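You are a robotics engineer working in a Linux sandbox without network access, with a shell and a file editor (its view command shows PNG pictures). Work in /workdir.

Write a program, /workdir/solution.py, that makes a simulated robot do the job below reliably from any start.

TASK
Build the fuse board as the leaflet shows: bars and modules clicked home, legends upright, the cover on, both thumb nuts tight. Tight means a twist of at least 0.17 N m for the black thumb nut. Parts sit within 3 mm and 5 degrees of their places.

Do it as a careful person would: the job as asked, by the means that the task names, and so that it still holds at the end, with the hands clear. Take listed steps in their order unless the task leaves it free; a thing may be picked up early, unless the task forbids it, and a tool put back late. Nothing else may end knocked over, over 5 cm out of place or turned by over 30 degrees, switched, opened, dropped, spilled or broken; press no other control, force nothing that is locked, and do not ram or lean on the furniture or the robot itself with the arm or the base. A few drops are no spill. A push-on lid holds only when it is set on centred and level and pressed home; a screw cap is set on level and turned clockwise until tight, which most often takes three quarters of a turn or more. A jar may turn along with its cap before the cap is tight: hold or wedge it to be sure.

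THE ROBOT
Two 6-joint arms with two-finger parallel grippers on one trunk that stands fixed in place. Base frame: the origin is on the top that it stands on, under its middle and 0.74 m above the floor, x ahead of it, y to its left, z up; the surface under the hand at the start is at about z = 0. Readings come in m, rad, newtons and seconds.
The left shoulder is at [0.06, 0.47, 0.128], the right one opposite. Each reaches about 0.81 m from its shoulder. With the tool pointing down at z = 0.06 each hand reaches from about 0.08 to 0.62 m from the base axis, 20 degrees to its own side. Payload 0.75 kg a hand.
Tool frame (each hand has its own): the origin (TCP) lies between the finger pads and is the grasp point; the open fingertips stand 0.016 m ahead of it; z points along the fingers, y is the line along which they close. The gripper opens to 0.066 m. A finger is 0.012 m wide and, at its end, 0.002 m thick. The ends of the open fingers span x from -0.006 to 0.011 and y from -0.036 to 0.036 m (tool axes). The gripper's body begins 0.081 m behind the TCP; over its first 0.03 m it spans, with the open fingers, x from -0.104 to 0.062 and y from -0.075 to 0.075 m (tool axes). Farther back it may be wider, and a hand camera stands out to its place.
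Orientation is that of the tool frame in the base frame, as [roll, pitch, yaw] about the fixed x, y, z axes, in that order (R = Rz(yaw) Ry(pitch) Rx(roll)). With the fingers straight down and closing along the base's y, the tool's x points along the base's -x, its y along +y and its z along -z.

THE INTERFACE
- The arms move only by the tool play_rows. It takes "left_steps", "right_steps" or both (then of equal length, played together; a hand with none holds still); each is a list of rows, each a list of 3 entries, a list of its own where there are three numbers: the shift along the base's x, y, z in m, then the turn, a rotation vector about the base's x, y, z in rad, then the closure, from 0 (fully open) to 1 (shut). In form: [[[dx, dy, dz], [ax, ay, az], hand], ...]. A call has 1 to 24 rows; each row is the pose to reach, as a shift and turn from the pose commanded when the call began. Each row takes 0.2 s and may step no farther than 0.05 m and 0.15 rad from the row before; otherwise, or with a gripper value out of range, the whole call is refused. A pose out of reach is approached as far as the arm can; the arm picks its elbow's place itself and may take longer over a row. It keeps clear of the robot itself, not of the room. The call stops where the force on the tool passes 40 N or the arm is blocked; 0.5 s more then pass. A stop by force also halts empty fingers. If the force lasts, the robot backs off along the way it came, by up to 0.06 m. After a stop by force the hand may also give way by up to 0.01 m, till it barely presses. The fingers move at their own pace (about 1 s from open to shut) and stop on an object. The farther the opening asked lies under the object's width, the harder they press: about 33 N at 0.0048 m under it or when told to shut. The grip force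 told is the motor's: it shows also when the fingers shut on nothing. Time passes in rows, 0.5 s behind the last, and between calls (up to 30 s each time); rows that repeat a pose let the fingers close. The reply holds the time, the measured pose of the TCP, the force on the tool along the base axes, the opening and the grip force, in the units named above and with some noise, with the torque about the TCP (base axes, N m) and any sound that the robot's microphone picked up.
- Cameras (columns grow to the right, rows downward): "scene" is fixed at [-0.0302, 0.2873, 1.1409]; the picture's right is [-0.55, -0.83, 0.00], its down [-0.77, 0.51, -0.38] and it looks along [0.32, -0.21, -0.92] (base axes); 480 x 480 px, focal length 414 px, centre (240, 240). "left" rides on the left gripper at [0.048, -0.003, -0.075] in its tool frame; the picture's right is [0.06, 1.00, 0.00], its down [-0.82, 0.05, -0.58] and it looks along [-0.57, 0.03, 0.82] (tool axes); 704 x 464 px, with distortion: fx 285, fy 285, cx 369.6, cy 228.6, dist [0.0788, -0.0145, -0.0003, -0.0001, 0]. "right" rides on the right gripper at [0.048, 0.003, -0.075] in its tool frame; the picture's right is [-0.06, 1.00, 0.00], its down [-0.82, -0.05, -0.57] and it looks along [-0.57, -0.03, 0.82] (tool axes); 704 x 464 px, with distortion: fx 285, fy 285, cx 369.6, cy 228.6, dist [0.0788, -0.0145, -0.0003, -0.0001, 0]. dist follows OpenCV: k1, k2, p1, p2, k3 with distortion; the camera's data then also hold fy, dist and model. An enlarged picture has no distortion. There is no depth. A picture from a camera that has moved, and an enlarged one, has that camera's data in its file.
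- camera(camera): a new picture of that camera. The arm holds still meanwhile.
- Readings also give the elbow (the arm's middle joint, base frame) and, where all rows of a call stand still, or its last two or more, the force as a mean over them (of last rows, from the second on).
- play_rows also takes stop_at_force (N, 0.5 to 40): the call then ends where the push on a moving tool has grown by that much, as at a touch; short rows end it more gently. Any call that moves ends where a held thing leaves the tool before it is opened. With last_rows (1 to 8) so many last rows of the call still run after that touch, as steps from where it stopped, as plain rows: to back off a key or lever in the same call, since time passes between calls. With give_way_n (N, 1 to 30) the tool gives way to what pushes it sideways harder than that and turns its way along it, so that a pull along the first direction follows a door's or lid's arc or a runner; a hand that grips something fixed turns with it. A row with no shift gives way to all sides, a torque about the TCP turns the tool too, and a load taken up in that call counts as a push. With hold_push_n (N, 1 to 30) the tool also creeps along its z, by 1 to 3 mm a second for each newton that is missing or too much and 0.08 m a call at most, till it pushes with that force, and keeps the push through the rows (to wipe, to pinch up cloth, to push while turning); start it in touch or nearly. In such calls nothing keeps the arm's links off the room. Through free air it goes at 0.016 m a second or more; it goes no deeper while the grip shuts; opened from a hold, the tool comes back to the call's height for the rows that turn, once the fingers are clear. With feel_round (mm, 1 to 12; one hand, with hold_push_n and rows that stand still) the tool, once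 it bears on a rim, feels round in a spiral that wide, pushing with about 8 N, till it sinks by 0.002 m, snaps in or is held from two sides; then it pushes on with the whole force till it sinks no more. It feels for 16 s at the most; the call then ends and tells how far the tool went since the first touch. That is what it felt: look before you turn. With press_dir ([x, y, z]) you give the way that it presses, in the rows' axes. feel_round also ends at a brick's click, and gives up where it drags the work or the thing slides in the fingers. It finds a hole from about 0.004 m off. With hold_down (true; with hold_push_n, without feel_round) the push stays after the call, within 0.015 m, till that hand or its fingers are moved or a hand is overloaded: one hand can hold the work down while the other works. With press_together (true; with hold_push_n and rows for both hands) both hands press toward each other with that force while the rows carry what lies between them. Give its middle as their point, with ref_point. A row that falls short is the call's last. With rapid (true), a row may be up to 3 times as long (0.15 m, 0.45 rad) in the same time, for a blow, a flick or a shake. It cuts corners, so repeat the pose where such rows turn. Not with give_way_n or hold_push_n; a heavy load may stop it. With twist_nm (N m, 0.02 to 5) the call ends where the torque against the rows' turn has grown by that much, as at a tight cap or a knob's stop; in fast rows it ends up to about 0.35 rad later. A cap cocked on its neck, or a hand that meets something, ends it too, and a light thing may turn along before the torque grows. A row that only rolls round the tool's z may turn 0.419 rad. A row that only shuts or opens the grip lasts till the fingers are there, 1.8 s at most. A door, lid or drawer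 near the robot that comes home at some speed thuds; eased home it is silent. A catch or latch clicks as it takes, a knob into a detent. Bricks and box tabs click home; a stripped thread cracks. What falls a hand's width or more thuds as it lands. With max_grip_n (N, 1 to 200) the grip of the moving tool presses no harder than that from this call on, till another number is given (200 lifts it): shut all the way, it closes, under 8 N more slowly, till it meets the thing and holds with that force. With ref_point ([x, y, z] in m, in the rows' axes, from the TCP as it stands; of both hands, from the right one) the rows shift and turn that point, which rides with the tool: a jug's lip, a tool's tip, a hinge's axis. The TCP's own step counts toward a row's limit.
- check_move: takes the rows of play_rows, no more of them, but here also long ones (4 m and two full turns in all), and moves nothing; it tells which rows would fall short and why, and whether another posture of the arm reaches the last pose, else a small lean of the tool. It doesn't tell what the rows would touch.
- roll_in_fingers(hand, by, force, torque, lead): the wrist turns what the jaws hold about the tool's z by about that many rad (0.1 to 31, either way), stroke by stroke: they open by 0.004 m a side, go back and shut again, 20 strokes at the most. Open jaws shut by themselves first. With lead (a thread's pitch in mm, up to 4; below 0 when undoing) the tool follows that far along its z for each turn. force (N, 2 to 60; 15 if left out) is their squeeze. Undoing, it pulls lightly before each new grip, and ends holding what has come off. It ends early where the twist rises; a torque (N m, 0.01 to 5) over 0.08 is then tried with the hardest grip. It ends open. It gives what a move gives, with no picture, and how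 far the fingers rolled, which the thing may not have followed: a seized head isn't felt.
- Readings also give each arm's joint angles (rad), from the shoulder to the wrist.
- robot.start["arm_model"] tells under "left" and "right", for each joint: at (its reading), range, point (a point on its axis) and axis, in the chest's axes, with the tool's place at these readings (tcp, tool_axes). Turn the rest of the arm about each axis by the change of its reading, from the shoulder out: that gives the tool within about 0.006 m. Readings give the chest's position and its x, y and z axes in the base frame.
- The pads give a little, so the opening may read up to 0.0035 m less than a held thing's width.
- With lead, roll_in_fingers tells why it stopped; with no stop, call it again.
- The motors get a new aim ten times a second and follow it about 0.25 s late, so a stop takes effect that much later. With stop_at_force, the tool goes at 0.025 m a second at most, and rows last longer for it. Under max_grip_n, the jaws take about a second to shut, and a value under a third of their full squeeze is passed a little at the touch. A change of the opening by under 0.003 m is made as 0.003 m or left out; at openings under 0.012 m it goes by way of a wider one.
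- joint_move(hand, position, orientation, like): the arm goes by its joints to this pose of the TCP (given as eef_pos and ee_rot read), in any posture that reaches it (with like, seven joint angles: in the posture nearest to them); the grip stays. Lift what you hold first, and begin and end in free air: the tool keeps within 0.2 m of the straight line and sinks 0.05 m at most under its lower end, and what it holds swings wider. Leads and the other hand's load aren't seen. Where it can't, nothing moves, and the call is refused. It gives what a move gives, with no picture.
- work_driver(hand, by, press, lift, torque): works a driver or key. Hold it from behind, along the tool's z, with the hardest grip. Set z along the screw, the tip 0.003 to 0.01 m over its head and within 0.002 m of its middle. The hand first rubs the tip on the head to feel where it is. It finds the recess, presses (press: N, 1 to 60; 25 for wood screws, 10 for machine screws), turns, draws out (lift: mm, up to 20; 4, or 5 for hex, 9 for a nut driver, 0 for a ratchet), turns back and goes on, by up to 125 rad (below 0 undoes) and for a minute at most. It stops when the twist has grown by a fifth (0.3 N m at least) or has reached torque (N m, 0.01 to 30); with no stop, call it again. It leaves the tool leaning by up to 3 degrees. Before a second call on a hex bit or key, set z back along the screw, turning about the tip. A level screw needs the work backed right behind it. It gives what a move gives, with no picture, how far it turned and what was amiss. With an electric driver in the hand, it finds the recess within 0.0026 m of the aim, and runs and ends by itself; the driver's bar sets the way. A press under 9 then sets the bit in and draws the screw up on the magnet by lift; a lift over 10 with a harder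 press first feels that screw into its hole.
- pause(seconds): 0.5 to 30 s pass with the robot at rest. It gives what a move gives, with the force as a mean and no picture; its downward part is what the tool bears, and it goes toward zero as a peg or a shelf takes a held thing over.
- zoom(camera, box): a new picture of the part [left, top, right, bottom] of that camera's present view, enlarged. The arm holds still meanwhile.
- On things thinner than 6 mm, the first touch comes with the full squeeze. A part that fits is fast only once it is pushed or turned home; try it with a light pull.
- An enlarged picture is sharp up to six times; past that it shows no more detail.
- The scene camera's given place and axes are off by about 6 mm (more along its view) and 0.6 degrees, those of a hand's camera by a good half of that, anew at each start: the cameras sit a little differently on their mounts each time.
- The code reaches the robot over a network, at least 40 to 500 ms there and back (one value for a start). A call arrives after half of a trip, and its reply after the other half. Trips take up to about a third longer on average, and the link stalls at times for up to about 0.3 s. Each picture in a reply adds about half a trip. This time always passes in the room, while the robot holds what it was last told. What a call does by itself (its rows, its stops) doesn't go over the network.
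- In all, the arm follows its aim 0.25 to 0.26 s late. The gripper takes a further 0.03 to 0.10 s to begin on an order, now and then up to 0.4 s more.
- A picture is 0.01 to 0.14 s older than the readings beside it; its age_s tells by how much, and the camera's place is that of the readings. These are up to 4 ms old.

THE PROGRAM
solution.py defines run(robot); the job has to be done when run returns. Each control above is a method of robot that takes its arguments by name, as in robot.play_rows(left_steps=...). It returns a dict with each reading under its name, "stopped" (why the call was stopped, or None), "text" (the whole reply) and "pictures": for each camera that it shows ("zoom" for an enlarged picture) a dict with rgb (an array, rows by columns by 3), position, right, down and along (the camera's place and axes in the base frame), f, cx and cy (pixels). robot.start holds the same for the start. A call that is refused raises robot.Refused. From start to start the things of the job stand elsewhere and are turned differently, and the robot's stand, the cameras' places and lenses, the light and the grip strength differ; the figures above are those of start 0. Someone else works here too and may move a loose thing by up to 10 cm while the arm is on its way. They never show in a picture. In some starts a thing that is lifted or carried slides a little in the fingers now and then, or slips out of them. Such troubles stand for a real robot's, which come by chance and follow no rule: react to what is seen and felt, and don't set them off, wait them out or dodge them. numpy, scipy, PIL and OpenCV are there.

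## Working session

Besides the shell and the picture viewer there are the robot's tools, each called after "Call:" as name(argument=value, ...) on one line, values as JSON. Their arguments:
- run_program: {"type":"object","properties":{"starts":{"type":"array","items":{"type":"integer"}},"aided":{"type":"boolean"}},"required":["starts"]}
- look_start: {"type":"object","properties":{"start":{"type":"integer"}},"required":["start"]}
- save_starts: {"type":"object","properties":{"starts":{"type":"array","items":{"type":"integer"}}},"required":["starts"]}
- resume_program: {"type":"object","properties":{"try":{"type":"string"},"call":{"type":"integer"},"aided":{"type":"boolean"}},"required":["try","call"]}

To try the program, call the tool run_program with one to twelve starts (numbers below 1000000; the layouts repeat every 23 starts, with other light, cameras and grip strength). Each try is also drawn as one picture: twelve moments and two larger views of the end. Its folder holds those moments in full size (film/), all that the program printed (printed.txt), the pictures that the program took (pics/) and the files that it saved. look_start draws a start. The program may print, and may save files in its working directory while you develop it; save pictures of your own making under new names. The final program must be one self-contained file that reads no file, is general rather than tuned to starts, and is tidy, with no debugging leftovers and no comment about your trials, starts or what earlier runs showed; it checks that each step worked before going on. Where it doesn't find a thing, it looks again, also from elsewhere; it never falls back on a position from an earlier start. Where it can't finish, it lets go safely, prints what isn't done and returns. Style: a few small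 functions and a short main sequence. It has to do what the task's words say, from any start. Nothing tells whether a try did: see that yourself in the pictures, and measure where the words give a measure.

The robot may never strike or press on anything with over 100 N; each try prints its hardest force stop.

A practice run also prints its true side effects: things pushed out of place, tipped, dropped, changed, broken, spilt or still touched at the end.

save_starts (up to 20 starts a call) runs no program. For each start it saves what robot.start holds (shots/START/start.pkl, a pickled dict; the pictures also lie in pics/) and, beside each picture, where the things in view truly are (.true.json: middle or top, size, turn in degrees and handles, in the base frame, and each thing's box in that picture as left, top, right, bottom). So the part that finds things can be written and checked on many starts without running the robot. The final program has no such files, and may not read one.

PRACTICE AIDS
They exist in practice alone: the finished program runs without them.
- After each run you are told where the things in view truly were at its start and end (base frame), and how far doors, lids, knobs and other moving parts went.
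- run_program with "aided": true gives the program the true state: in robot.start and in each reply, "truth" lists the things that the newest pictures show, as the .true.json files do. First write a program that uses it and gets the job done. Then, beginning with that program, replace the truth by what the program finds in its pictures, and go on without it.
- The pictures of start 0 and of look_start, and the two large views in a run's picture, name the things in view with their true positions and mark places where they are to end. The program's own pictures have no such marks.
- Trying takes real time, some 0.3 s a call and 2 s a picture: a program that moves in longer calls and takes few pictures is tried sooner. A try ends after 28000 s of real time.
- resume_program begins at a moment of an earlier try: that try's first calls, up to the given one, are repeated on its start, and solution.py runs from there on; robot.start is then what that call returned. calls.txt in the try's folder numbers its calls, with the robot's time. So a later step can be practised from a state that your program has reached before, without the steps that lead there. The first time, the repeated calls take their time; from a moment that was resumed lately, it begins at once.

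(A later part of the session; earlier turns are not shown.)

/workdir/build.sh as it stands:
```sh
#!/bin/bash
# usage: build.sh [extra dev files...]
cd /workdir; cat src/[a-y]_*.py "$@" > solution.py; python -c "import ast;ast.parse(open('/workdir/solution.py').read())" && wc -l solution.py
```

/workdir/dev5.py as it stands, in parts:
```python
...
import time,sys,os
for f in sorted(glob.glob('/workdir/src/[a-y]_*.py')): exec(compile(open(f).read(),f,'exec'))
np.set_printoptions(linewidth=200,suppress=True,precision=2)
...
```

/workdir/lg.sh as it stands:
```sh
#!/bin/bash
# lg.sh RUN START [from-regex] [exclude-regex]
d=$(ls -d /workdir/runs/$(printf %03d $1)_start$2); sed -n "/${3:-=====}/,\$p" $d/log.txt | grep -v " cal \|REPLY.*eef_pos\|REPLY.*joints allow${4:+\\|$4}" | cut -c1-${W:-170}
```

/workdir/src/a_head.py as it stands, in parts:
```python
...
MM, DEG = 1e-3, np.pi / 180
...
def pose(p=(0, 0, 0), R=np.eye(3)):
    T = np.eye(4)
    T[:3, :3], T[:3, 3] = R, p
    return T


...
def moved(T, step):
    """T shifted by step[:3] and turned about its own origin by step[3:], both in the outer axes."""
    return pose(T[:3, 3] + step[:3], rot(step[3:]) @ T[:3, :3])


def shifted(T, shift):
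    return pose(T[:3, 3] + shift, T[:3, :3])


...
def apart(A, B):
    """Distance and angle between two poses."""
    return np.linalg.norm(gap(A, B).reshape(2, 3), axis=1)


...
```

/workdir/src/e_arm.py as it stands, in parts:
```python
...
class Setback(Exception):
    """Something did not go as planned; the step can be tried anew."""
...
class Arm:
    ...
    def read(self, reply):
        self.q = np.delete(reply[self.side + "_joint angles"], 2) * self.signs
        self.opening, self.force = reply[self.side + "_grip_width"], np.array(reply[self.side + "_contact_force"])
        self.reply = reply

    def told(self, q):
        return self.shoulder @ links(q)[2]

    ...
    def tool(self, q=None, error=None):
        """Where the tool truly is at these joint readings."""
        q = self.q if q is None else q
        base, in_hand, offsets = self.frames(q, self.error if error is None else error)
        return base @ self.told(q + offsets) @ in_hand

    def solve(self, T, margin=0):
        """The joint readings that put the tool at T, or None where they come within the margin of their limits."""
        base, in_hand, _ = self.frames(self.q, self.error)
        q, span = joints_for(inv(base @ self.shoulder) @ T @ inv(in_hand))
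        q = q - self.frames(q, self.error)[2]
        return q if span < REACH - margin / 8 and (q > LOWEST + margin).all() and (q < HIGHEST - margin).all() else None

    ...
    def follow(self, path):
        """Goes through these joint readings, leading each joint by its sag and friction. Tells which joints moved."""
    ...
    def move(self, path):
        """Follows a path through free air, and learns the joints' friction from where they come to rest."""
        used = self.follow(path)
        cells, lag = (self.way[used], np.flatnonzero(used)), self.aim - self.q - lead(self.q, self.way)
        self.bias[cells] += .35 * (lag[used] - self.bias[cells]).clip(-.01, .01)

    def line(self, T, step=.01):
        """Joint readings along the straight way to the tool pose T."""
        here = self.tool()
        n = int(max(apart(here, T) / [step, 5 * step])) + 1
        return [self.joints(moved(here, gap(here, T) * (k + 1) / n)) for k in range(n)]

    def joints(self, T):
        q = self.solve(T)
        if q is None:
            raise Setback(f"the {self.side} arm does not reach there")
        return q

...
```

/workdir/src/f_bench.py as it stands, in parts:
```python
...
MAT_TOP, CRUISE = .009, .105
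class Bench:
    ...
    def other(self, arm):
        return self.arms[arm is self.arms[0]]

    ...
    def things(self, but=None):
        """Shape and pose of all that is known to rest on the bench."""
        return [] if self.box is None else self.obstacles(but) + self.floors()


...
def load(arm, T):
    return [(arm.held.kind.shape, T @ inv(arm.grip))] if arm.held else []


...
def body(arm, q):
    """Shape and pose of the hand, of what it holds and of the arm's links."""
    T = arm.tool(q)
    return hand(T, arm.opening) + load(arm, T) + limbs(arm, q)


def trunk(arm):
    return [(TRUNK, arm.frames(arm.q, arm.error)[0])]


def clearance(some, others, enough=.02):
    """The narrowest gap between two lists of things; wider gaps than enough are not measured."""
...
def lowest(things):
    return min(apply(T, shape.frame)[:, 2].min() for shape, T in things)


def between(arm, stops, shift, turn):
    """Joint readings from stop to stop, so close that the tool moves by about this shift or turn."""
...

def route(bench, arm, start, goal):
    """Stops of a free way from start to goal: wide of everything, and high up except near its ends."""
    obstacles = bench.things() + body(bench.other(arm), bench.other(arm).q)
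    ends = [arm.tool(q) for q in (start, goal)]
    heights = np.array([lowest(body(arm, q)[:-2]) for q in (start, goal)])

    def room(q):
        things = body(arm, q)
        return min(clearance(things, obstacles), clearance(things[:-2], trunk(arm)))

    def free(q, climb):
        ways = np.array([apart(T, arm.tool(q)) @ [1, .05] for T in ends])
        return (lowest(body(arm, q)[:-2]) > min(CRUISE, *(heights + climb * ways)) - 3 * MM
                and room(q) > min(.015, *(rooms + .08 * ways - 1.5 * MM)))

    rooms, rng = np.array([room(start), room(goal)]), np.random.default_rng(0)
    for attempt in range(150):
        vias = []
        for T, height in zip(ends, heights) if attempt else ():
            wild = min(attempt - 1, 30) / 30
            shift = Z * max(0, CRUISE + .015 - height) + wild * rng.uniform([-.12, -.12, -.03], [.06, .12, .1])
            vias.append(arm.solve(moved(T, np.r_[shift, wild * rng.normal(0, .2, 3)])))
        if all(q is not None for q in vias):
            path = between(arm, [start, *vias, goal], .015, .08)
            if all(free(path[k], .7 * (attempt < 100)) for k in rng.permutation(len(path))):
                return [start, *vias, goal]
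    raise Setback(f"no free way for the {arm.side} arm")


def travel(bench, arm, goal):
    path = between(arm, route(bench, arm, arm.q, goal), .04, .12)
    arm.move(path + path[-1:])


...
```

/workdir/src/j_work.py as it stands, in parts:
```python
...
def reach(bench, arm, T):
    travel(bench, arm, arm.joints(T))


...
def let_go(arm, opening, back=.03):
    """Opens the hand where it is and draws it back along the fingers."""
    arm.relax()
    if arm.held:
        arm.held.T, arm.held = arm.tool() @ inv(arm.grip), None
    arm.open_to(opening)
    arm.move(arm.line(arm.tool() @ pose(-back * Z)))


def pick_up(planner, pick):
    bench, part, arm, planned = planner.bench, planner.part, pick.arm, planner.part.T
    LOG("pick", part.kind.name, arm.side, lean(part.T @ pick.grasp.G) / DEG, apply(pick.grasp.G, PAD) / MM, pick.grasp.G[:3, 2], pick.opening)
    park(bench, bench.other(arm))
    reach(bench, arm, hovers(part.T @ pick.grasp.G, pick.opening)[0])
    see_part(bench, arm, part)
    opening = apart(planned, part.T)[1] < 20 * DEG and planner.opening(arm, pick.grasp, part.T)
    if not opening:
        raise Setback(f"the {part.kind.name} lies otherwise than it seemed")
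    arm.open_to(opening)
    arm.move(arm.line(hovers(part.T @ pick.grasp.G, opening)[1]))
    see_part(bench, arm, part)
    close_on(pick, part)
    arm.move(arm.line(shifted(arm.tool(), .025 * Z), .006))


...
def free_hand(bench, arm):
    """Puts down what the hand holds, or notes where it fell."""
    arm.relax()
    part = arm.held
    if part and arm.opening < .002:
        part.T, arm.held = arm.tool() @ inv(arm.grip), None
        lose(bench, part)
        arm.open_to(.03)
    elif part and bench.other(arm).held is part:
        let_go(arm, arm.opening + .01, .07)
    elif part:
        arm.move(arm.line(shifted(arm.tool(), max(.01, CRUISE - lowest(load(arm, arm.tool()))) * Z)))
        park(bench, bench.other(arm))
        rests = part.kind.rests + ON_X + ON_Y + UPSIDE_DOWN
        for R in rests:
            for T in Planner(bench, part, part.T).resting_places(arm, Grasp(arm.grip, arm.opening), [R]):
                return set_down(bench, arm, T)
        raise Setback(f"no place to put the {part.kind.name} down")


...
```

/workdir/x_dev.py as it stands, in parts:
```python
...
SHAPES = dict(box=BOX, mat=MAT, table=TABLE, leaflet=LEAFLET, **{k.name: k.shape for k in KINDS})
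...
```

```bash
cd /workdir; cat > t44.py <<'E'
import sys,traceback
src=open('mock.py').read()
head,tail=src.split('for st in sys.argv[1:]:')
exec(head)
_route=dev5.route; NM={id(s):n for n,s in SHAPES.items()}
def route2(bench,arm,start,goal):
    try: return _route(bench,arm,start,goal)
    except Setback:
        st=[f.name for f in traceback.extract_stack()][-5:-1]; print('ROUTE',st,arm.side,arm.held and arm.held.kind.name)
        for q in (start,goal):
            T=arm.tool(q); B=body(arm,q); o=bench.other(arm)
            print('  ',q,(T[:3,3]/MM).round(),T[:3,2],'low %.0f'%(lowest(B[:-2])/MM),'things',[(NM[id(t[0])],round(c/MM)) for t in bench.things() if (c:=clearance(B,[t]))<.015],'other %.0f trunk %.0f'%(clearance(B,body(o,o.q))/MM,clearance(B[:-2],trunk(arm))/MM), 'up',arm.solve(shifted(T,max(0,CRUISE+.015-lowest(B[:-2]))*Z)) is not None)
        raise
dev5.route=route2
exec('for st in sys.argv[1:]:'+tail)
E
export OMP_NUM_THREADS=1; (timeout 500 python t44.py 17 20 > v/p1.txt 2>&1 & timeout 500 python t44.py 1 10 > v/p2.txt 2>&1; wait); cat v/p1.txt v/p2.txt | cut -c1-250
```

```text
ROUTE ['fetch', 'set_down', 'reach', 'travel'] left red main switch
   [-1.37  0.78  0.97 -0.17  0.89  0.53] [ 167. -162.   67.] [-0.02 -0.49 -0.87] low 26 things [('box', 14)] other 20 trunk 20 up True
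   [-1.68  0.04  2.44  2.01  0.6   0.67] [119.  67.  89.] [ 0.43 -0.75 -0.5 ] low 30 things [] other 20 trunk 20 up True
    SETBACK no free way for the left arm
ROUTE ['free_hand', 'set_down', 'reach', 'travel'] left red main switch
   [-1.37  0.76  0.73 -0.15  1.17  0.49] [ 168. -160.  147.] [-0.03 -0.47 -0.88] low 105 things [] other 20 trunk 20 up True
   [-1.68 -0.03  2.54  2.04  0.61  0.63] [123.  95.  89.] [ 0.43 -0.75 -0.5 ] low 30 things [] other 20 trunk 20 up True
    SETBACK no free way for the left arm
17 sim 757 s, 446 calls, cpu 30
ROUTE ['fetch', 'set_down', 'reach', 'travel'] right red main switch
   [ 1.77  0.15  2.21 -0.9   1.03 -1.06] [ 139. -151.   49.] [ 0.64  0.08 -0.77] low 25 things [('box', 13)] other 20 trunk 20 up True
   [ 1.12  0.65  1.38  1.06  1.3  -2.02] [142.  57.  98.] [-0.75  0.43 -0.5 ] low 30 things [] other 20 trunk 20 up True
    SETBACK no free way for the right arm
20 sim 794 s, 477 calls, cpu 27
    shove green earth bar left [ 20.   -34.64   0.  ] 17.188733853924703
ROUTE ['insert', 'bring', 'reach', 'travel'] left red main switch
   [-1.19  0.79  0.87 -0.22  1.01  0.46] [ 268. -142.  100.] [-0.   -0.5  -0.87] low 34 things [('box', 13)] other 20 trunk 20 up False
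   [-1.17  0.07  1.77  0.53  1.14 -1.36] [303. 130. 171.] [ 0.5  -0.   -0.87] low 105 things [] other 20 trunk 20 up True
    SETBACK no free way for the left arm
    SETBACK the left arm does not reach there
    SETBACK the left arm does not reach there
FAILED red main switch the left arm does not reach there
1 sim 339 s, 191 calls, cpu 29
ROUTE ['fetch', 'set_down', 'reach', 'travel'] right red main switch
   [ 1.55  0.17  2.15 -0.9   1.07 -1.02] [ 185. -151.   56.] [ 0.64 -0.03 -0.77] low 34 things [('box', 14)] other 20 trunk 20 up True
   [ 0.99  0.29  1.89  0.89  1.29 -2.09] [128. -75.  99.] [-0.66  0.38 -0.64] low 30 things [] other 20 trunk 20 up True
    SETBACK no free way for the right arm
    shove white trip switch right [37.59 13.68  0.  ] 17.188733853924703
10 sim 816 s, 486 calls, cpu 35
```

```bash
cd /workdir; python - <<'E'
def sub(f,a,b):
    s=open('/workdir/src/'+f).read(); assert a in s,(f,a); open('/workdir/src/'+f,'w').write(s.replace(a,b))
s=open('src/f_bench.py').read(); a=s.index('def route('); b=s.index('def travel(')
s=s[:a]+'''def route(bench, arm, start, goal):
    """Stops of a free way from start to goal, grown from both ends: wide of everything, and high up except near the ends."""
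    obstacles, rng = bench.things() + body(bench.other(arm), bench.other(arm).q), np.random.default_rng(0)

    def room(q):
        things = body(arm, q)
        return np.array([lowest(things[:-2]), min(clearance(things, obstacles), clearance(things[:-2], trunk(arm)))])

    def free(a, b, climb):
        for q in rng.permutation(between(arm, [a, b], .015, .08)):
            needs = [there + apart(T, arm.tool(q)) @ [1, .05] * np.array([climb, .08]) for T, there in ends]
            if (room(q) < np.min([*needs, [CRUISE, .016]], axis=0) - [.003, .0015]).any():
                return False
        return True

    ends, trees = [(arm.tool(q), room(q)) for q in (start, goal)], ([[start]], [[goal]])
    for attempt in range(600):
        tree, climb, wild = trees[attempt % 2], .7 * (attempt < 400), min(attempt // 2, 10) / 10
        ways = min(itertools.product(*(t[-1:] if t is trees[1 - attempt % 2] else t for t in trees)),
                   key=lambda pair: apart(arm.told(pair[0][-1]), arm.told(pair[1][-1]))[0] - .1 * len(pair[0] + pair[1]) + rng.random() * wild)
        if free(ways[0][-1], ways[1][-1], climb):
            return ways[0] + ways[1][::-1]
        way = tree[rng.integers(len(tree))][:3]
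        shift = Z * max(0, CRUISE + .015 - room(way[-1])[0]) * (1 - wild * rng.random())
        q = arm.solve(moved(arm.tool(way[-1]), np.r_[shift, 0, 0, 0] + wild * rng.random() * rng.normal([0, 0, .04, 0, 0, 0], [.08, .08, .04, .3, .3, .3])))
        if q is not None and free(way[-1], q, climb):
            tree.append(way + [q])
    raise Setback(f"no free way for the {arm.side} arm")


'''+s[b:]
open('src/f_bench.py','w').write(s)
sub('e_arm.py','''    def joints(self, T):''','''    def withdraw(self, shift):
        """Moves by this shift, or by as much of it as is in reach."""
        here, n = self.tool(), int(np.linalg.norm(shift) / .008) + 1
        path = [self.solve(shifted(here, shift * (k + 1) / n)) for k in range(n)]
        self.follow([self.q, *itertools.takewhile(lambda q: q is not None, path)])

    def joints(self, T):''')
sub('j_work.py','arm.move(arm.line(arm.tool() @ pose(-back * Z)))','arm.withdraw(-back * arm.tool()[:3, 2])')
sub('j_work.py','arm.move(arm.line(shifted(arm.tool(), .025 * Z), .006))','arm.withdraw(.03 * Z)')
sub('j_work.py','arm.move(arm.line(shifted(arm.tool(), max(.01, CRUISE - lowest(load(arm, arm.tool()))) * Z)))','arm.withdraw(max(0, CRUISE - lowest(load(arm, arm.tool()))) * Z)')
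E
export OMP_NUM_THREADS=1; (timeout 500 python t44.py 17 20 0 3 5 6 11 12 13 14 > v/p1.txt 2>&1 & timeout 500 python t44.py 1 10 15 16 18 19 21 22 2 4 > v/p2.txt 2>&1; wait); cat v/p1.txt v/p2.txt | cut -c1-250
```

```text
17 sim 751 s, 439 calls, cpu 25
20 sim 793 s, 472 calls, cpu 25
0 sim 704 s, 418 calls, cpu 16
    shove green earth bar right [ 6.95 39.39  0.  ] 17.188733853924703
3 sim 742 s, 437 calls, cpu 35
5 sim 759 s, 446 calls, cpu 19
6 sim 650 s, 398 calls, cpu 14
    shove red main switch right [-37.59  13.68   0.  ] 17.188733853924703
11 sim 787 s, 456 calls, cpu 30
    shove busbar right [ 20.   -34.64   0.  ] 0.0
12 sim 796 s, 464 calls, cpu 36
    shove green earth bar left [  3.47 -19.7    0.  ] 17.188733853924703
13 sim 665 s, 400 calls, cpu 31
14 sim 641 s, 393 calls, cpu 18
    shove green earth bar left [ 20.   -34.64   0.  ] 17.188733853924703
1 sim 745 s, 444 calls, cpu 34
    shove white trip switch right [37.59 13.68  0.  ] 17.188733853924703
10 sim 795 s, 468 calls, cpu 28
15 sim 738 s, 445 calls, cpu 21
16 sim 706 s, 423 calls, cpu 17
18 sim 684 s, 413 calls, cpu 17
19 sim 853 s, 481 calls, cpu 33
    shove green earth bar right [-30.64  25.71   0.  ] 17.188733853924703
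21 sim 696 s, 415 calls, cpu 29
22 sim 753 s, 445 calls, cpu 20
2 sim 701 s, 428 calls, cpu 20
4 sim 768 s, 442 calls, cpu 20
```

```bash
cd /workdir; python - <<'E'
s=open('src/f_bench.py').read(); a=s.index('    ends, trees = '); b=s.index('    raise Setback(f"no free way')
s=s[:a]+'''    ends, trees = [(arm.tool(q), room(q)) for q in (start, goal)], ([[start]], [[goal]])
    if free(start, goal, .7):
        return [start, goal]
    for attempt in range(600):
        tree, climb, wild = trees[attempt % 2], .7 * (attempt < 400), min(attempt // 2, 10) / 10 * rng.random()
        way = tree[rng.integers(len(tree))][:3]
        step = wild * rng.normal([0, 0, .04, 0, 0, 0], [.08, .08, .04, .3, .3, .3])
        step[2] += (1 - wild) * max(0, CRUISE + .015 - room(way[-1])[0])
        q = arm.solve(moved(arm.tool(way[-1]), step))
        if q is not None and free(way[-1], q, climb):
            tree.append(way + [q])
            if free(trees[0][-1][-1], trees[1][-1][-1], climb):
                return trees[0][-1] + trees[1][-1][::-1]
'''+s[b:]
open('src/f_bench.py','w').write(s)
E
export OMP_NUM_THREADS=1; (timeout 500 python t44.py 17 20 > v/p1.txt 2>&1 & timeout 500 python t44.py 1 10 > v/p2.txt 2>&1; wait); cat v/p1.txt v/p2.txt | cut -c1-250; ./build.sh x_dev.py x_main1.py
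```

```text
17 sim 750 s, 439 calls, cpu 24
20 sim 796 s, 473 calls, cpu 28
    shove green earth bar left [ 20.   -34.64   0.  ] 17.188733853924703
1 sim 747 s, 445 calls, cpu 34
    shove white trip switch right [37.59 13.68  0.  ] 17.188733853924703
10 sim 793 s, 467 calls, cpu 28
1778 solution.py
```

Call:
run_program(starts=[0,2,7,20])

```text
start 0: the program ran to its end; ended at 434 s after 247 calls; force stops 1, the hardest at 40 N; side effects: cu blue bar is still touched; picture: runs/018_start0/film.png
truly, at the start (base frame, m): slide-in grommet middle [0.5, 0.437, 0.021], turned 35.0 degrees; slide-in grommet middle [0.44, 0.441, 0.021], turned -83.0 degrees; slide-in grommet middle [0.532, 0.315, 0.011], turned -137.0 degrees; slide-in grommet middle [0.492, 0.184, 0.021], turned 110.0 degrees; orange busbar middle [0.483, -0.339, 0.021], turned 110.0 degrees; fuse board cover middle [0.297, 0.362, 0.033], turned 78.0 degrees; blue neutral bar middle [0.485, 0.074, 0.016], turned 83.0 degrees; green earth bar middle [0.48, -0.021, 0.021], turned -90.0 degrees; red main switch middle [0.169, -0.129, 0.024], turned -180.0 degrees; white trip switch middle [0.37, -0.155, 0.047], turned -90.0 degrees; black breaker middle [0.37, -0.318, 0.047], turned -90.0 degrees; purple breaker middle [0.245, -0.22, 0.047], turned -90.0 degrees; purple breaker middle [0.37, -0.367, 0.047], turned -90.0 degrees; yellow breaker middle [0.245, -0.318, 0.047], turned -90.0 degrees; blue breaker middle [0.37, -0.269, 0.047], turned -90.0 degrees; blue breaker middle [0.245, -0.367, 0.047], turned -90.0 degrees
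truly, at the end (base frame, m): slide-in grommet middle [0.399, 0.072, 0.026], turned -90.0 degrees; slide-in grommet middle [0.398, 0.131, 0.026], turned -90.0 degrees; slide-in grommet middle [0.464, 0.245, 0.015], turned 150.0 degrees; slide-in grommet middle [0.492, 0.184, 0.021], turned 110.0 degrees; orange busbar middle [0.483, -0.339, 0.021], turned 110.0 degrees; fuse board cover middle [0.297, 0.362, 0.033], turned 78.0 degrees; blue neutral bar middle [0.447, 0.306, 0.044], turned -30.0 degrees; green earth bar middle [0.48, -0.021, 0.021], turned -90.0 degrees; red main switch middle [0.168, -0.129, 0.024], turned -180.0 degrees; white trip switch middle [0.37, -0.155, 0.047], turned -90.0 degrees; black breaker middle [0.37, -0.318, 0.047], turned -90.0 degrees; purple breaker middle [0.245, -0.22, 0.047], turned -90.0 degrees; purple breaker middle [0.37, -0.367, 0.047], turned -90.0 degrees; yellow breaker middle [0.245, -0.318, 0.047], turned -90.0 degrees; blue breaker middle [0.37, -0.269, 0.047], turned -90.0 degrees; blue breaker middle [0.245, -0.367, 0.047], turned -90.0 degrees
<run_path>.Setback: the blue neutral bar is not seen in the hand
++--- 554

start 2: the program ran to its end; ended at 427 s after 273 calls; force stops 0; side effects: cu green bar is still touched; cu green bar does not stay where it was left; picture: runs/018_start2/film.png
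truly, at the start (base frame, m): slide-in grommet middle [0.419, 0.402, 0.021], turned 90.0 degrees; slide-in grommet middle [0.485, 0.427, 0.021], turned 127.0 degrees; slide-in grommet middle [0.433, 0.271, 0.021], turned 92.0 degrees; slide-in grommet middle [0.475, 0.247, 0.021], turned -90.0 degrees; orange busbar middle [0.527, -0.303, 0.02], turned -166.0 degrees; fuse board cover middle [0.305, 0.345, 0.033], turned -90.0 degrees; blue neutral bar middle [0.442, 0.151, 0.016], turned 90.0 degrees; green earth bar middle [0.441, 0.047, 0.016], turned -79.0 degrees; red main switch middle [0.135, -0.184, 0.022], turned -178.0 degrees; white trip switch middle [0.37, -0.155, 0.047], turned -90.0 degrees; black breaker middle [0.37, -0.318, 0.047], turned -90.0 degrees; purple breaker middle [0.245, -0.22, 0.047], turned -90.0 degrees; purple breaker middle [0.37, -0.367, 0.047], turned -90.0 degrees; yellow breaker middle [0.245, -0.318, 0.047], turned -90.0 degrees; blue breaker middle [0.37, -0.269, 0.047], turned -90.0 degrees; blue breaker middle [0.245, -0.367, 0.047], turned -90.0 degrees
truly, at the end (base frame, m): slide-in grommet middle [0.398, 0.07, 0.026], turned 90.0 degrees; slide-in grommet middle [0.398, 0.13, 0.026], turned 90.0 degrees; slide-in grommet middle [0.14, 0.009, 0.012], turned 60.0 degrees; slide-in grommet middle [0.398, -0.05, 0.026], turned -90.0 degrees; orange busbar middle [0.527, -0.303, 0.02], turned -166.0 degrees; fuse board cover middle [0.305, 0.345, 0.033], turned -90.0 degrees; blue neutral bar middle [0.366, 0.098, 0.025], turned -90.0 degrees; green earth bar middle [0.455, 0.043, 0.052], turned -60.0 degrees; red main switch middle [0.135, -0.184, 0.022], turned -178.0 degrees; white trip switch middle [0.37,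 -0.155, 0.047], turned -90.0 degrees; black breaker middle [0.37, -0.318, 0.047], turned -90.0 degrees; purple breaker middle [0.245, -0.22, 0.047], turned -90.0 degrees; purple breaker middle [0.37, -0.367, 0.047], turned -90.0 degrees; yellow breaker middle [0.245, -0.318, 0.047], turned -90.0 degrees; blue breaker middle [0.37, -0.269, 0.047], turned -90.0 degrees; blue breaker middle [0.245, -0.367, 0.047], turned -90.0 degrees
<run_path>.Setback: the green earth bar is not seen in the hand
++-++- 562

start 7: the program ran to its end; ended at 1763 s after 768 calls; force stops 0; side effects: none; picture: runs/018_start7/film.png
truly, at the start (base frame, m): slide-in grommet middle [0.486, 0.303, 0.021], turned 163.0 degrees; slide-in grommet middle [0.509, 0.392, 0.021], turned 3.0 degrees; slide-in grommet middle [0.432, 0.343, 0.021], turned -161.0 degrees; slide-in grommet middle [0.482, 0.197, 0.021], turned -120.0 degrees; orange busbar middle [0.46, -0.356, 0.021], turned 99.0 degrees; fuse board cover middle [0.305, 0.345, 0.033], turned -90.0 degrees; blue neutral bar middle [0.432, 0.127, 0.016], turned 78.0 degrees; green earth bar middle [0.459, -0.043, 0.016], turned -34.0 degrees; red main switch middle [0.155, 0.069, 0.022], turned 180.0 degrees; white trip switch middle [0.38, -0.147, 0.027], turned -111.0 degrees; black breaker middle [0.37, -0.318, 0.047], turned -90.0 degrees; purple breaker middle [0.245, -0.22, 0.047], turned -90.0 degrees; purple breaker middle [0.37, -0.367, 0.047], turned -90.0 degrees; yellow breaker middle [0.245, -0.318, 0.047], turned -90.0 degrees; blue breaker middle [0.37, -0.269, 0.047], turned -90.0 degrees; blue breaker middle [0.245, -0.367, 0.047], turned -90.0 degrees
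truly, at the end (base frame, m): slide-in grommet middle [0.399, 0.071, 0.026], turned 90.0 degrees; orange busbar middle [0.263, 0.041, 0.025], turned -90.0 degrees; fuse board cover middle [0.306, 0.04, 0.063], turned -90.0 degrees; blue neutral bar middle [0.367, 0.099, 0.025], turned 90.0 degrees; green earth bar middle [0.367, -0.017, 0.025], turned 90.0 degrees; red main switch middle [0.131, 0.13, 0.038], turned -150.0 degrees; white trip switch middle [0.306, 0.095, 0.058], turned -90.0 degrees; black breaker middle [0.306, 0.068, 0.058], turned -90.0 degrees; purple breaker middle [0.306, 0.05, 0.058], turned -90.0 degrees; purple breaker middle [0.306, 0.032, 0.058], turned -90.0 degrees; yellow breaker middle [0.306, 0.014, 0.058], turned -90.0 degrees; blue breaker middle [0.306, -0.004, 0.058], turned -90.0 degrees; blue breaker middle [0.306, -0.022, 0.058], turned -90.0 degrees; green breaker middle [0.306, -0.04, 0.058], turned -90.0 degrees; grey blank module middle [0.307, -0.058, 0.054], turned -90.0 degrees; black thumb nut middle [0.236, 0.153, 0.081], turned 30.0 degrees
+++++++-++++++++++++ 2645

start 20: the program ran to its end; ended at 1192 s after 595 calls; force stops 4, the hardest at 45 N; side effects: cu rcd is still touched; picture: runs/018_start20/film.png
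truly, at the start (base frame, m): slide-in grommet middle [0.534, 0.306, 0.011], turned 41.0 degrees; slide-in grommet middle [0.498, 0.368, 0.021], turned 121.0 degrees; slide-in grommet middle [0.437, 0.382, 0.021], turned 176.0 degrees; slide-in grommet middle [0.432, 0.259, 0.021], turned 99.0 degrees; orange busbar middle [0.504, -0.361, 0.021], turned -102.0 degrees; fuse board cover middle [0.305, 0.345, 0.033], turned -90.0 degrees; blue neutral bar middle [0.48, 0.101, 0.021], turned -90.0 degrees; green earth bar middle [0.439, 0.009, 0.016], turned 74.0 degrees; red main switch middle [0.162, -0.146, 0.023], turned 180.0 degrees; white trip switch middle [0.331, -0.141, 0.027], turned -113.0 degrees; black breaker middle [0.37, -0.318, 0.047], turned -90.0 degrees; purple breaker middle [0.245, -0.22, 0.047], turned -90.0 degrees; purple breaker middle [0.37, -0.367, 0.047], turned -90.0 degrees; yellow breaker middle [0.245, -0.318, 0.047], turned -90.0 degrees; blue breaker middle [0.37, -0.269, 0.047], turned -90.0 degrees; blue breaker middle [0.245, -0.367, 0.047], turned -90.0 degrees
truly, at the end (base frame, m): slide-in grommet middle [0.394, -0.019, 0.031], turned 91.0 degrees; slide-in grommet middle [0.391, 0.101, 0.028], turned 92.0 degrees; slide-in grommet middle [0.392, 0.041, 0.029], turned 91.0 degrees; slide-in grommet middle [0.395, -0.079, 0.033], turned -89.0 degrees; orange busbar middle [0.148, -0.02, 0.01], turned -63.0 degrees; fuse board cover middle [0.305, 0.345, 0.033], turned -90.0 degrees; blue neutral bar middle [0.359, 0.068, 0.027], turned -89.0 degrees; green earth bar middle [0.419, -0.15, 0.021], turned -151.0 degrees; red main switch middle [0.128, 0.13, 0.038], turned -60.0 degrees; white trip switch middle [0.301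, -0.152, 0.047], turned -89.0 degrees; black breaker middle [0.37, -0.318, 0.047], turned -90.0 degrees; purple breaker middle [0.245, -0.22, 0.047], turned -90.0 degrees; purple breaker middle [0.37, -0.367, 0.047], turned -90.0 degrees; yellow breaker middle [0.245, -0.318, 0.047], turned -90.0 degrees; blue breaker middle [0.37, -0.269, 0.047], turned -90.0 degrees; blue breaker middle [0.245, -0.367, 0.047], turned -90.0 degrees
<run_path>.Setback: the white trip switch is not seen in the hand
+++++---- 1601
```

```bash
cd /workdir; W=260 ./lg.sh 18 7 "===== 4 " "above\|force\|at grasp\|width" | awk '/===== 9 /{skip=1} /===== 16 /{skip=0} !skip' | cut -c1-230 | head -190
```

```text
  282 c106 ===== 4 blue neutral bar 357
  282 c106 pick blue neutral bar left 0.00 [28.0 4.0 12.0] [-0.00 -1.0 0.00] 0.03
  288 c107 #51 part blue neutral bar 0.46 0.93 [0.06 0.38 1.8 0.42 0.98 0.44]
  292 c109 #52 part blue neutral bar 0.42 0.88 [0.32 0.16 0.46 0.29 0.48 -0.07]
  298 c112 hand over [292.4 -25.3 140.1] [-12.0 0.00 15.0] [0.50 0.00 -0.87]
  302 c113 #53 load blue neutral bar 0.54 [0.72 0.27 -0.39 0.21 0.11 -0.27]
  307 c115 #54 part blue neutral bar 0.55 0.67 [0.27 -0.56 -0.12 -0.94 -1.3 -1.0]
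  309 c116 #55 part blue neutral bar 0.55 0.66 [-0.31 -0.31 0.89 0.14 0.45 0.43]
  330 c125 #56 load blue neutral bar 0.48 [0.72 -0.10 0.25 0.23 0.72 0.16]
  333 c126 #57 load blue neutral bar 0.46 [-0.04 -0.00 -0.00 0.02 -0.09 -0.03]
  336 c128 peck [0.67 0.39 -4.9] [0.34 0.67 2.1 0.16 -0.23 0.08] [-1.4 -0.40 5.0]
  341 c131 pushed 16 [-1.0 0.26 -0.71 0.15 0.46 0.09] False
  345 c133 pushed 24 [-0.62 0.12 -1.1 0.13 0.48 -0.17] False
  347 c134 REPLY play_rows None snap 
  348 c135 pushed 32 [-0.38 0.06 -1.9 0.27 0.53 -0.23] True
  352 c138 #58 part blue neutral bar 0.53 0.66 [0.78 -1.5 3.0 -0.26 -1.7 0.26]
  352 c138 left [0.15 -1.5 1.1 0.00 -0.00 0.03] True
  352 c138 ===== 5 green earth bar 455
  352 c138 pick green earth bar left 20.0 [-28.0 4.0 12.0] [0.34 -0.94 0.00] 0.03
  367 c140 #59 part green earth bar 0.41 0.75 [-0.39 -1.4 -3.5 1.4 -0.12 0.06]
  367 c140 SETBACK the green earth bar lies otherwise than it seemed
  370 c142 pick green earth bar left 30.0 [-12.0 4.0 12.0] [0.50 -0.87 0.00] 0.03
  374 c143 #60 part green earth bar 0.39 0.67 [0.23 -0.20 -0.04 0.92 -0.20 -0.09]
  378 c145 #61 part green earth bar 0.37 0.38 [0.31 -0.15 -0.13 0.36 -0.54 0.13]
  378 c145 SETBACK the green earth bar is not where it was
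  394 c151 => green earth bar [464.4 -27.8 19.9] [-0.02 0.98 -0.18] 0.38 1188.8 0.91
  394 c151 #64 search
  394 c151 pick green earth bar right 21.4 [-12.0 4.0 12.0] [0.34 -0.94 0.00] 0.03
  406 c152 #65 part green earth bar 0.38 0.89 [-0.08 0.87 -0.29 0.00 -1.4 -0.15]
  410 c154 #66 part green earth bar 0.32 0.82 [1.3 -1.3 -4.0 -6.8 4.4 -0.30]
  415 c157 hand over [310.5 19.6 131.4] [28.0 0.00 15.0] [-0.17 0.00 -0.98]
  425 c159 #67 load green earth bar 0.54 [0.17 -0.08 -1.1 -0.34 0.39 0.14]
  430 c161 #68 part green earth bar 0.41 0.40 [0.05 0.00 0.46 -0.43 -0.80 1.2]
  432 c162 #69 part green earth bar 0.42 0.43 [-0.13 -0.65 -0.27 0.04 0.44 -0.36]
  453 c170 #70 load green earth bar 0.35 [-0.15 0.24 0.56 -0.68 1.1 0.15]
  456 c171 #71 load green earth bar 0.33 [0.03 0.02 -0.05 -0.06 0.02 0.02]
  459 c173 peck [0.46 0.63 -4.2] [0.54 -0.43 2.8 -0.11 -0.11 -0.15] [0.30 0.50 12.6]
  463 c175 REPLY play_rows None snap 
  464 c176 pushed 16 [-0.00 -0.27 -0.03 -0.12 0.02 -0.04] True
  468 c179 #72 part green earth bar 0.29 0.58 [0.37 1.6 1.3 0.12 -1.4 -0.11]
  468 c179 left [0.07 1.3 1.3 -0.00 -0.00 -0.15] True
  468 c179 ===== 6 busbar 593
  468 c179 pick busbar right 0.00 [20.0 0.00 14.0] [0.00 0.00 -1.0] 0.02
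  477 c181 #73 part busbar 0.34 0.94 [-1.3 -1.0 0.40 0.91 -0.24 -0.33]
  481 c183 #74 part busbar 0.44 0.95 [0.97 -0.50 0.18 0.40 -0.65 0.05]
  494 c188 #75 load busbar 0.58 [-1.00 0.20 -1.2 -0.61 0.33 0.05]
  497 c189 #76 load busbar 0.60 [-0.08 0.10 0.02 -0.28 0.01 0.02]
  500 c191 peck [0.56 0.35 -8.4] [-0.17 -0.52 -1.4 -0.34 0.11 -0.11] [0.60 1.7 1.2]
  505 c194 pushed 10 [-0.04 -0.00 0.24 0.09 -0.04 0.02] False
  509 c197 #77 part busbar 0.52 0.61 [-0.31 -0.20 0.62 -0.53 0.50 0.05]
  509 c197 left [-0.26 -0.11 0.79 -0.00 0.00 0.07] False
  509 c197 ===== 7 red main switch 646
  509 c197 pick red main switch right 2.4 [7.0 0.00 62.5] [-0.98 0.00 0.17] 0.06
  519 c198 #78 part red main switch 0.51 0.96 [-1.0 -1.5 -3.9 -0.72 2.4 0.17]
  524 c200 #79 part red main switch 0.50 0.93 [0.63 -0.02 0.19 -0.00 -0.24 -0.14]
  531 c204 hand over [293.8 -14.0 104.3] [0.00 0.00 55.0] [0.00 -0.00 -1.0]
  537 c206 #80 load red main switch 0.59 [-0.11 -0.68 -0.93 -1.3 0.66 -0.73]
  542 c208 #81 part red main switch 0.51 0.49 [-2.3 -0.34 -2.0 -1.5 0.07 -0.96]
  545 c209 #82 part red main switch 0.48 0.40 [-0.19 0.40 -0.27 0.01 -0.12 -0.04]
  563 c216 #83 load red main switch 0.33 [0.94 -0.19 -0.67 0.34 0.35 0.23]
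  566 c217 #84 load red main switch 0.33 [-0.05 -0.06 0.36 0.08 0.00 -0.06]
  566 c217 #85 load red main switch 0.33 [-0.06 -0.06 0.35 0.08 -0.01 -0.06]
  566 c217 SETBACK the red main switch is not seen in the hand
  570 c219 set down [128.0 132.0 0.00] 0.49
  574 c220 #86 load red main switch 0.32 [-0.14 -0.06 0.19 0.05 -0.12 -0.01]
  574 c220 #87 load red main switch 0.31 [0.11 -0.09 -0.19 0.08 0.14 -0.06]
  574 c220 SETBACK the red main switch is not seen in the hand
  578 c222 set down [128.0 132.0 0.00] 0.49
  580 c223 #88 load red main switch 0.31 [0.10 0.10 1.8 -0.47 0.56 0.32]
  580 c223 #89 load red main switch 0.31 [0.06 -0.23 1.9 -0.20 0.60 0.30]
  580 c223 SETBACK the red main switch is not seen in the hand
  580 c223 FAILED the red main switch is not seen in the hand
  585 c225 set down [128.0 132.0 0.00] 0.49
  587 c226 #90 load red main switch 0.31 [0.03 -0.15 2.1 -0.28 0.68 0.19]
  587 c226 #91 load red main switch 0.30 [0.02 -0.23 2.1 -0.23 0.71 0.21]
  587 c226 SETBACK the red main switch is not seen in the hand
  591 c228 set down [128.0 132.0 0.00] 0.49
  593 c229 #92 load red main switch 0.34 [-0.14 -0.08 0.26 0.07 -0.12 -0.02]
  596 c231 down [0.65 -0.08 0.67 -0.16 -0.07 0.02]
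  603 c237 ===== 8 white trip switch 776
  603 c237 pick white trip switch right 10.0 [7.0 0.00 62.5] [-0.98 0.00 0.17] 0.06
  615 c239 #93 part white trip switch 0.69 0.98 [0.76 0.50 0.01 -1.7 -0.57 -0.03]
  618 c241 #94 part white trip switch 0.66 0.97 [0.25 -0.88 -1.1 -1.7 -0.85 0.01]
  624 c244 hand over [293.8 -14.0 104.3] [0.00 0.00 55.0] [0.00 -0.00 -1.0]
  633 c246 #95 load white trip switch 0.61 [-0.19 0.31 0.31 -1.6 -0.47 0.54]
  638 c248 #96 part white trip switch 0.52 0.87 [-2.7 -0.21 -2.5 -0.68 -0.46 -0.86]
  640 c249 #97 part white trip switch 0.48 0.78 [-0.11 0.19 -0.04 -0.45 -0.07 -0.02]
  659 c257 #98 load white trip switch 0.43 [-1.6 0.02 0.05 0.10 -0.38 -0.25]
  662 c258 #99 load white trip switch 0.41 [0.02 0.03 -0.00 -0.01 -0.00 -0.04]
  665 c260 peck [1.8 0.35 -1.3] [-0.31 -1.8 5.7 -0.42 -0.19 -0.07] [-1.8 1.9 11.7]
  668 c262 peck [1.1 1.1 -0.75] [1.1 -1.1 6.2 -0.39 -0.24 0.08] [-0.80 2.2 11.2]
  673 c265 pushed 16 [0.45 0.37 2.2 -0.23 -0.26 -0.07] False
  675 c266 REPLY play_rows None snap 
  676 c267 pushed 24 [0.13 -0.05 0.04 -0.29 -0.17 -0.03] True
  680 c270 #100 part white trip switch 0.38 0.53 [-0.16 0.61 -0.06 0.15 0.95 -0.10]
  680 c270 left [0.49 0.66 -0.03 -0.00 0.00 -0.13] True
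 1055 c464 ===== 16 grey blank 1518
 1055 c464 pick grey blank right 8.9 [0.00 0.00 60.0] [-1.0 0.00 -0.00] 0.06
 1062 c465 #154 part grey blank 0.25 0.96 [-0.30 -5.0 -7.1 -1.6 3.6 0.08]
 1066 c467 #155 part grey blank 0.30 0.96 [0.50 -0.36 1.5 0.04 -1.8 -0.30]
 1072 c470 set down [270.5 -156.0 17.7] 0.00
 1080 c472 #156 load grey blank 0.61 [1.6 -1.1 -0.14 -0.59 -0.89 -1.2]
 1083 c474 down [0.35 1.1 1.4 0.20 -0.17 0.32]
 1087 c477 pick grey blank right 30.0 [3.5 0.00 60.0] [-0.87 0.00 -0.50] 0.06
 1090 c478 #157 part grey blank 0.55 0.96 [-1.6 -0.76 1.5 -0.62 0.23 0.48]
 1095 c480 #158 part grey blank 0.56 0.91 [1.3 -0.63 -0.02 -0.37 -0.47 -0.01]
 1102 c484 set down [288.0 -140.0 9.0] 60.0
 1110 c486 #159 load grey blank 0.43 [-1.0 0.16 -0.67 0.43 -1.1 0.54]
 1114 c488 down [1.2 -0.18 -0.13 0.05 0.28 -0.45]
 1118 c491 pick grey blank right 0.00 [3.5 0.00 57.5] [0.00 0.00 -1.0] 0.06
 1123 c492 #160 part grey blank 0.54 0.98 [0.39 -0.63 -0.74 -0.46 -0.10 -0.09]
 1127 c494 #161 part grey blank 0.50 0.97 [-0.12 -0.27 0.03 -0.56 -0.04 -0.12]
 1136 c498 #162 load grey blank 0.46 [-0.02 1.3 -0.82 -1.7 0.20 -0.62]
 1138 c499 #163 load grey blank 0.45 [-0.00 -0.06 -0.34 1.1 -0.14 0.39]
 1142 c501 peck [1.1 0.92 -0.96] [0.92 -1.0 6.0 0.21 -0.19 -0.05] [-0.80 -2.4 15.9]
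 1147 c504 pushed 16 [0.85 0.54 4.1 0.13 -0.09 0.05] False
 1149 c505 REPLY play_rows None snap 
 1150 c506 pushed 24 [-0.55 0.05 -0.78 -0.21 0.12 0.05] True
 1154 c509 #164 part grey blank 0.37 0.95 [0.45 -0.90 -0.48 -1.3 0.47 0.09]
 1154 c509 left [0.24 0.06 -1.3 -0.00 0.00 0.14] True
 1154 c509 ===== 17 cover 1640
 1154 c509 pick cover left 0.00 [0.00 0.00 42.5] [0.00 0.00 -1.0] 0.07
 1163 c511 #165 part cover 0.44 0.95 [0.11 -0.92 -0.36 -0.45 0.41 -0.21]
 1167 c513 #166 part cover 0.38 0.94 [0.17 2.3 0.56 -0.88 0.37 -0.10]
 1177 c517 #167 load cover 0.50 [-0.08 1.1 -3.1 -2.1 -0.31 -0.55]
 1180 c518 #168 load cover 0.51 [0.01 -0.05 0.09 0.11 0.03 -0.01]
 1183 c520 peck [2.4 0.73 -7.4] [0.58 2.3 -0.41 0.33 0.39 -0.05] [-1.6 1.5 -0.10]
 1188 c523 pushed 10 [0.97 1.7 1.7 0.30 -0.56 -0.06] False
 1191 c525 pushed 20 [0.97 1.7 1.7 0.30 -0.56 -0.06] False
 1195 c528 #169 part cover 0.49 0.95 [-0.15 -4.8 -2.9 -0.05 0.59 -0.37]
 1195 c528 left [0.83 -3.2 -1.2 0.00 0.00 -0.44] False
 1195 c528 SETBACK the cover is not home
 1198 c530 pick cover left 0.00 [0.00 0.00 42.5] [0.00 0.00 -1.0] 0.07
 1200 c531 #170 part cover 0.56 0.95 [0.26 0.95 0.41 0.28 -0.03 0.17]
 1204 c533 #171 part cover 0.52 0.95 [-0.06 0.09 -0.11 0.24 0.05 0.08]
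 1212 c537 #172 load cover 0.50 [0.10 1.3 -4.2 -2.4 0.29 -0.02]
 1215 c538 #173 load cover 0.51 [0.01 -0.04 0.08 0.08 0.03 -0.00]
 1218 c540 peck [1.0 0.68 -8.9] [-0.57 0.93 -1.9 0.26 0.16 0.05] [-0.20 0.10 -1.6]
 1223 c543 pushed 10 [0.13 -1.3 2.9 -0.01 -0.80 0.29] False
 1226 c545 pushed 20 [0.08 -1.2 2.6 0.10 -1.00 0.13] False
 1230 c548 #174 part cover 0.54 0.97 [0.57 0.01 -3.6 0.13 0.93 -0.04]
 1230 c548 left [0.63 -1.3 -1.00 0.00 -0.00 0.09] False
 1230 c548 ===== 18 thumb nut 1780
 1230 c548 pick thumb nut left 0.00 [-2.0 3.5 10.0] [0.00 -0.00 -1.0] 0.04
 1235 c549 #175 part thumb nut 0.65 0.90 [3.0 -1.5 -1.4 -0.12 -0.35 2.7]
 1239 c551 #176 part thumb nut 0.61 0.90 [-0.42 0.80 -0.62 0.03 -0.16 1.00]
 1247 c555 #177 load thumb nut 0.69 [-0.38 0.04 1.0 0.08 -0.53 0.48]
 1249 c556 #178 load thumb nut 0.68 [0.03 -0.01 -0.00 0.03 0.14 0.25]
 1252 c558 peck [0.06 0.30 -0.57] [0.06 -0.30 6.4 -0.21 -0.17 0.02] [-1.9 5.6 17.6]
 1311 c559 REPLY roll_in_fingers None  fingers rolled: 9.948 | strokes: 8
 1311 c559 rolled [-0.42 2.0 3.1 1.6 3.6 -146.4] 0.04
 1382 c560 REPLY roll_in_fingers None  fingers rolled: 15.882 | strokes: 6
 1382 c560 rolled [-0.58 1.9 2.1 1.5 4.1 -163.5] 0.06
 1441 c561 REPLY roll_in_fingers the twist at the wrist rose to the torque asked for  fingers rolled: 11.414 | strokes: 6 | stopped: the twist at the wrist rose to the torque asked for
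 1441 c561 rolled [0.66 1.1 0.56 1.2 2.7 -79.5] 0.04
 1446 c565 #179 part thumb nut 0.61 0.91 [-0.46 -1.2 -0.63 -1.9 -0.25 4.0]
 1446 c565 left [0.39 -0.26 0.65 -0.00 0.00 -75.5] False
 1446 c565 ===== 19 thumb nut 2157
 1446 c565 pick thumb nut right 13.0 [-3.5 2.0 10.0] [-0.00 0.00 -1.0] 0.04
 1455 c567 #180 part thumb nut 0.64 0.88 [-3.3 -1.5 -3.8 -1.1 12.4 -1.2]
 1459 c569 #181 part thumb nut 0.64 0.87 [0.82 -0.43 0.43 0.79 -0.40 -0.17]
 1468 c574 #182 load thumb nut 0.64 [0.10 0.07 0.17 -0.45 -0.31 -0.15]
 1470 c575 #183 load thumb nut 0.64 [-0.01 0.03 0.01 -0.19 -0.05 0.11]
 1473 c577 peck [0.77 0.20 -5.3] [0.18 0.76 1.7 -0.04 0.08 0.03] [1.4 1.8 9.6]
 1544 c578 REPLY roll_in_fingers None  fingers rolled: 11.886 | strokes: 6
 1544 c578 rolled [4.4 -2.5 7.3 -1.6 -2.1 -138.1] 0.07
 1621 c579 REPLY roll_in_fingers None  fingers rolled: 9.599 | strokes: 4
 1621 c579 rolled [3.3 -2.3 4.1 -2.2 -1.3 -145.9] 0.07
 1696 c580 REPLY roll_in_fingers None  fingers rolled: 12.566 | strokes: 5
 1696 c580 rolled [3.3 -5.3 4.2 -3.0 -2.0 -153.4] 0.07
 1753 c581 REPLY roll_in_fingers the twist at the wrist rose to the torque asked for  fingers rolled: 3.84 | strokes: 4 | stopped: the twist at the wrist rose to the torque asked for
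 1753 c581 rolled [-0.52 1.2 5.8 -0.10 1.9 32.9] 0.07
 1758 c585 #184 part thumb nut 0.56 0.93 [0.35 -0.14 -5.3 1.1 -2.0 9.3]
 1758 c585 left [-0.39 0.61 0.49 0.00 -0.00 42.2] False
```

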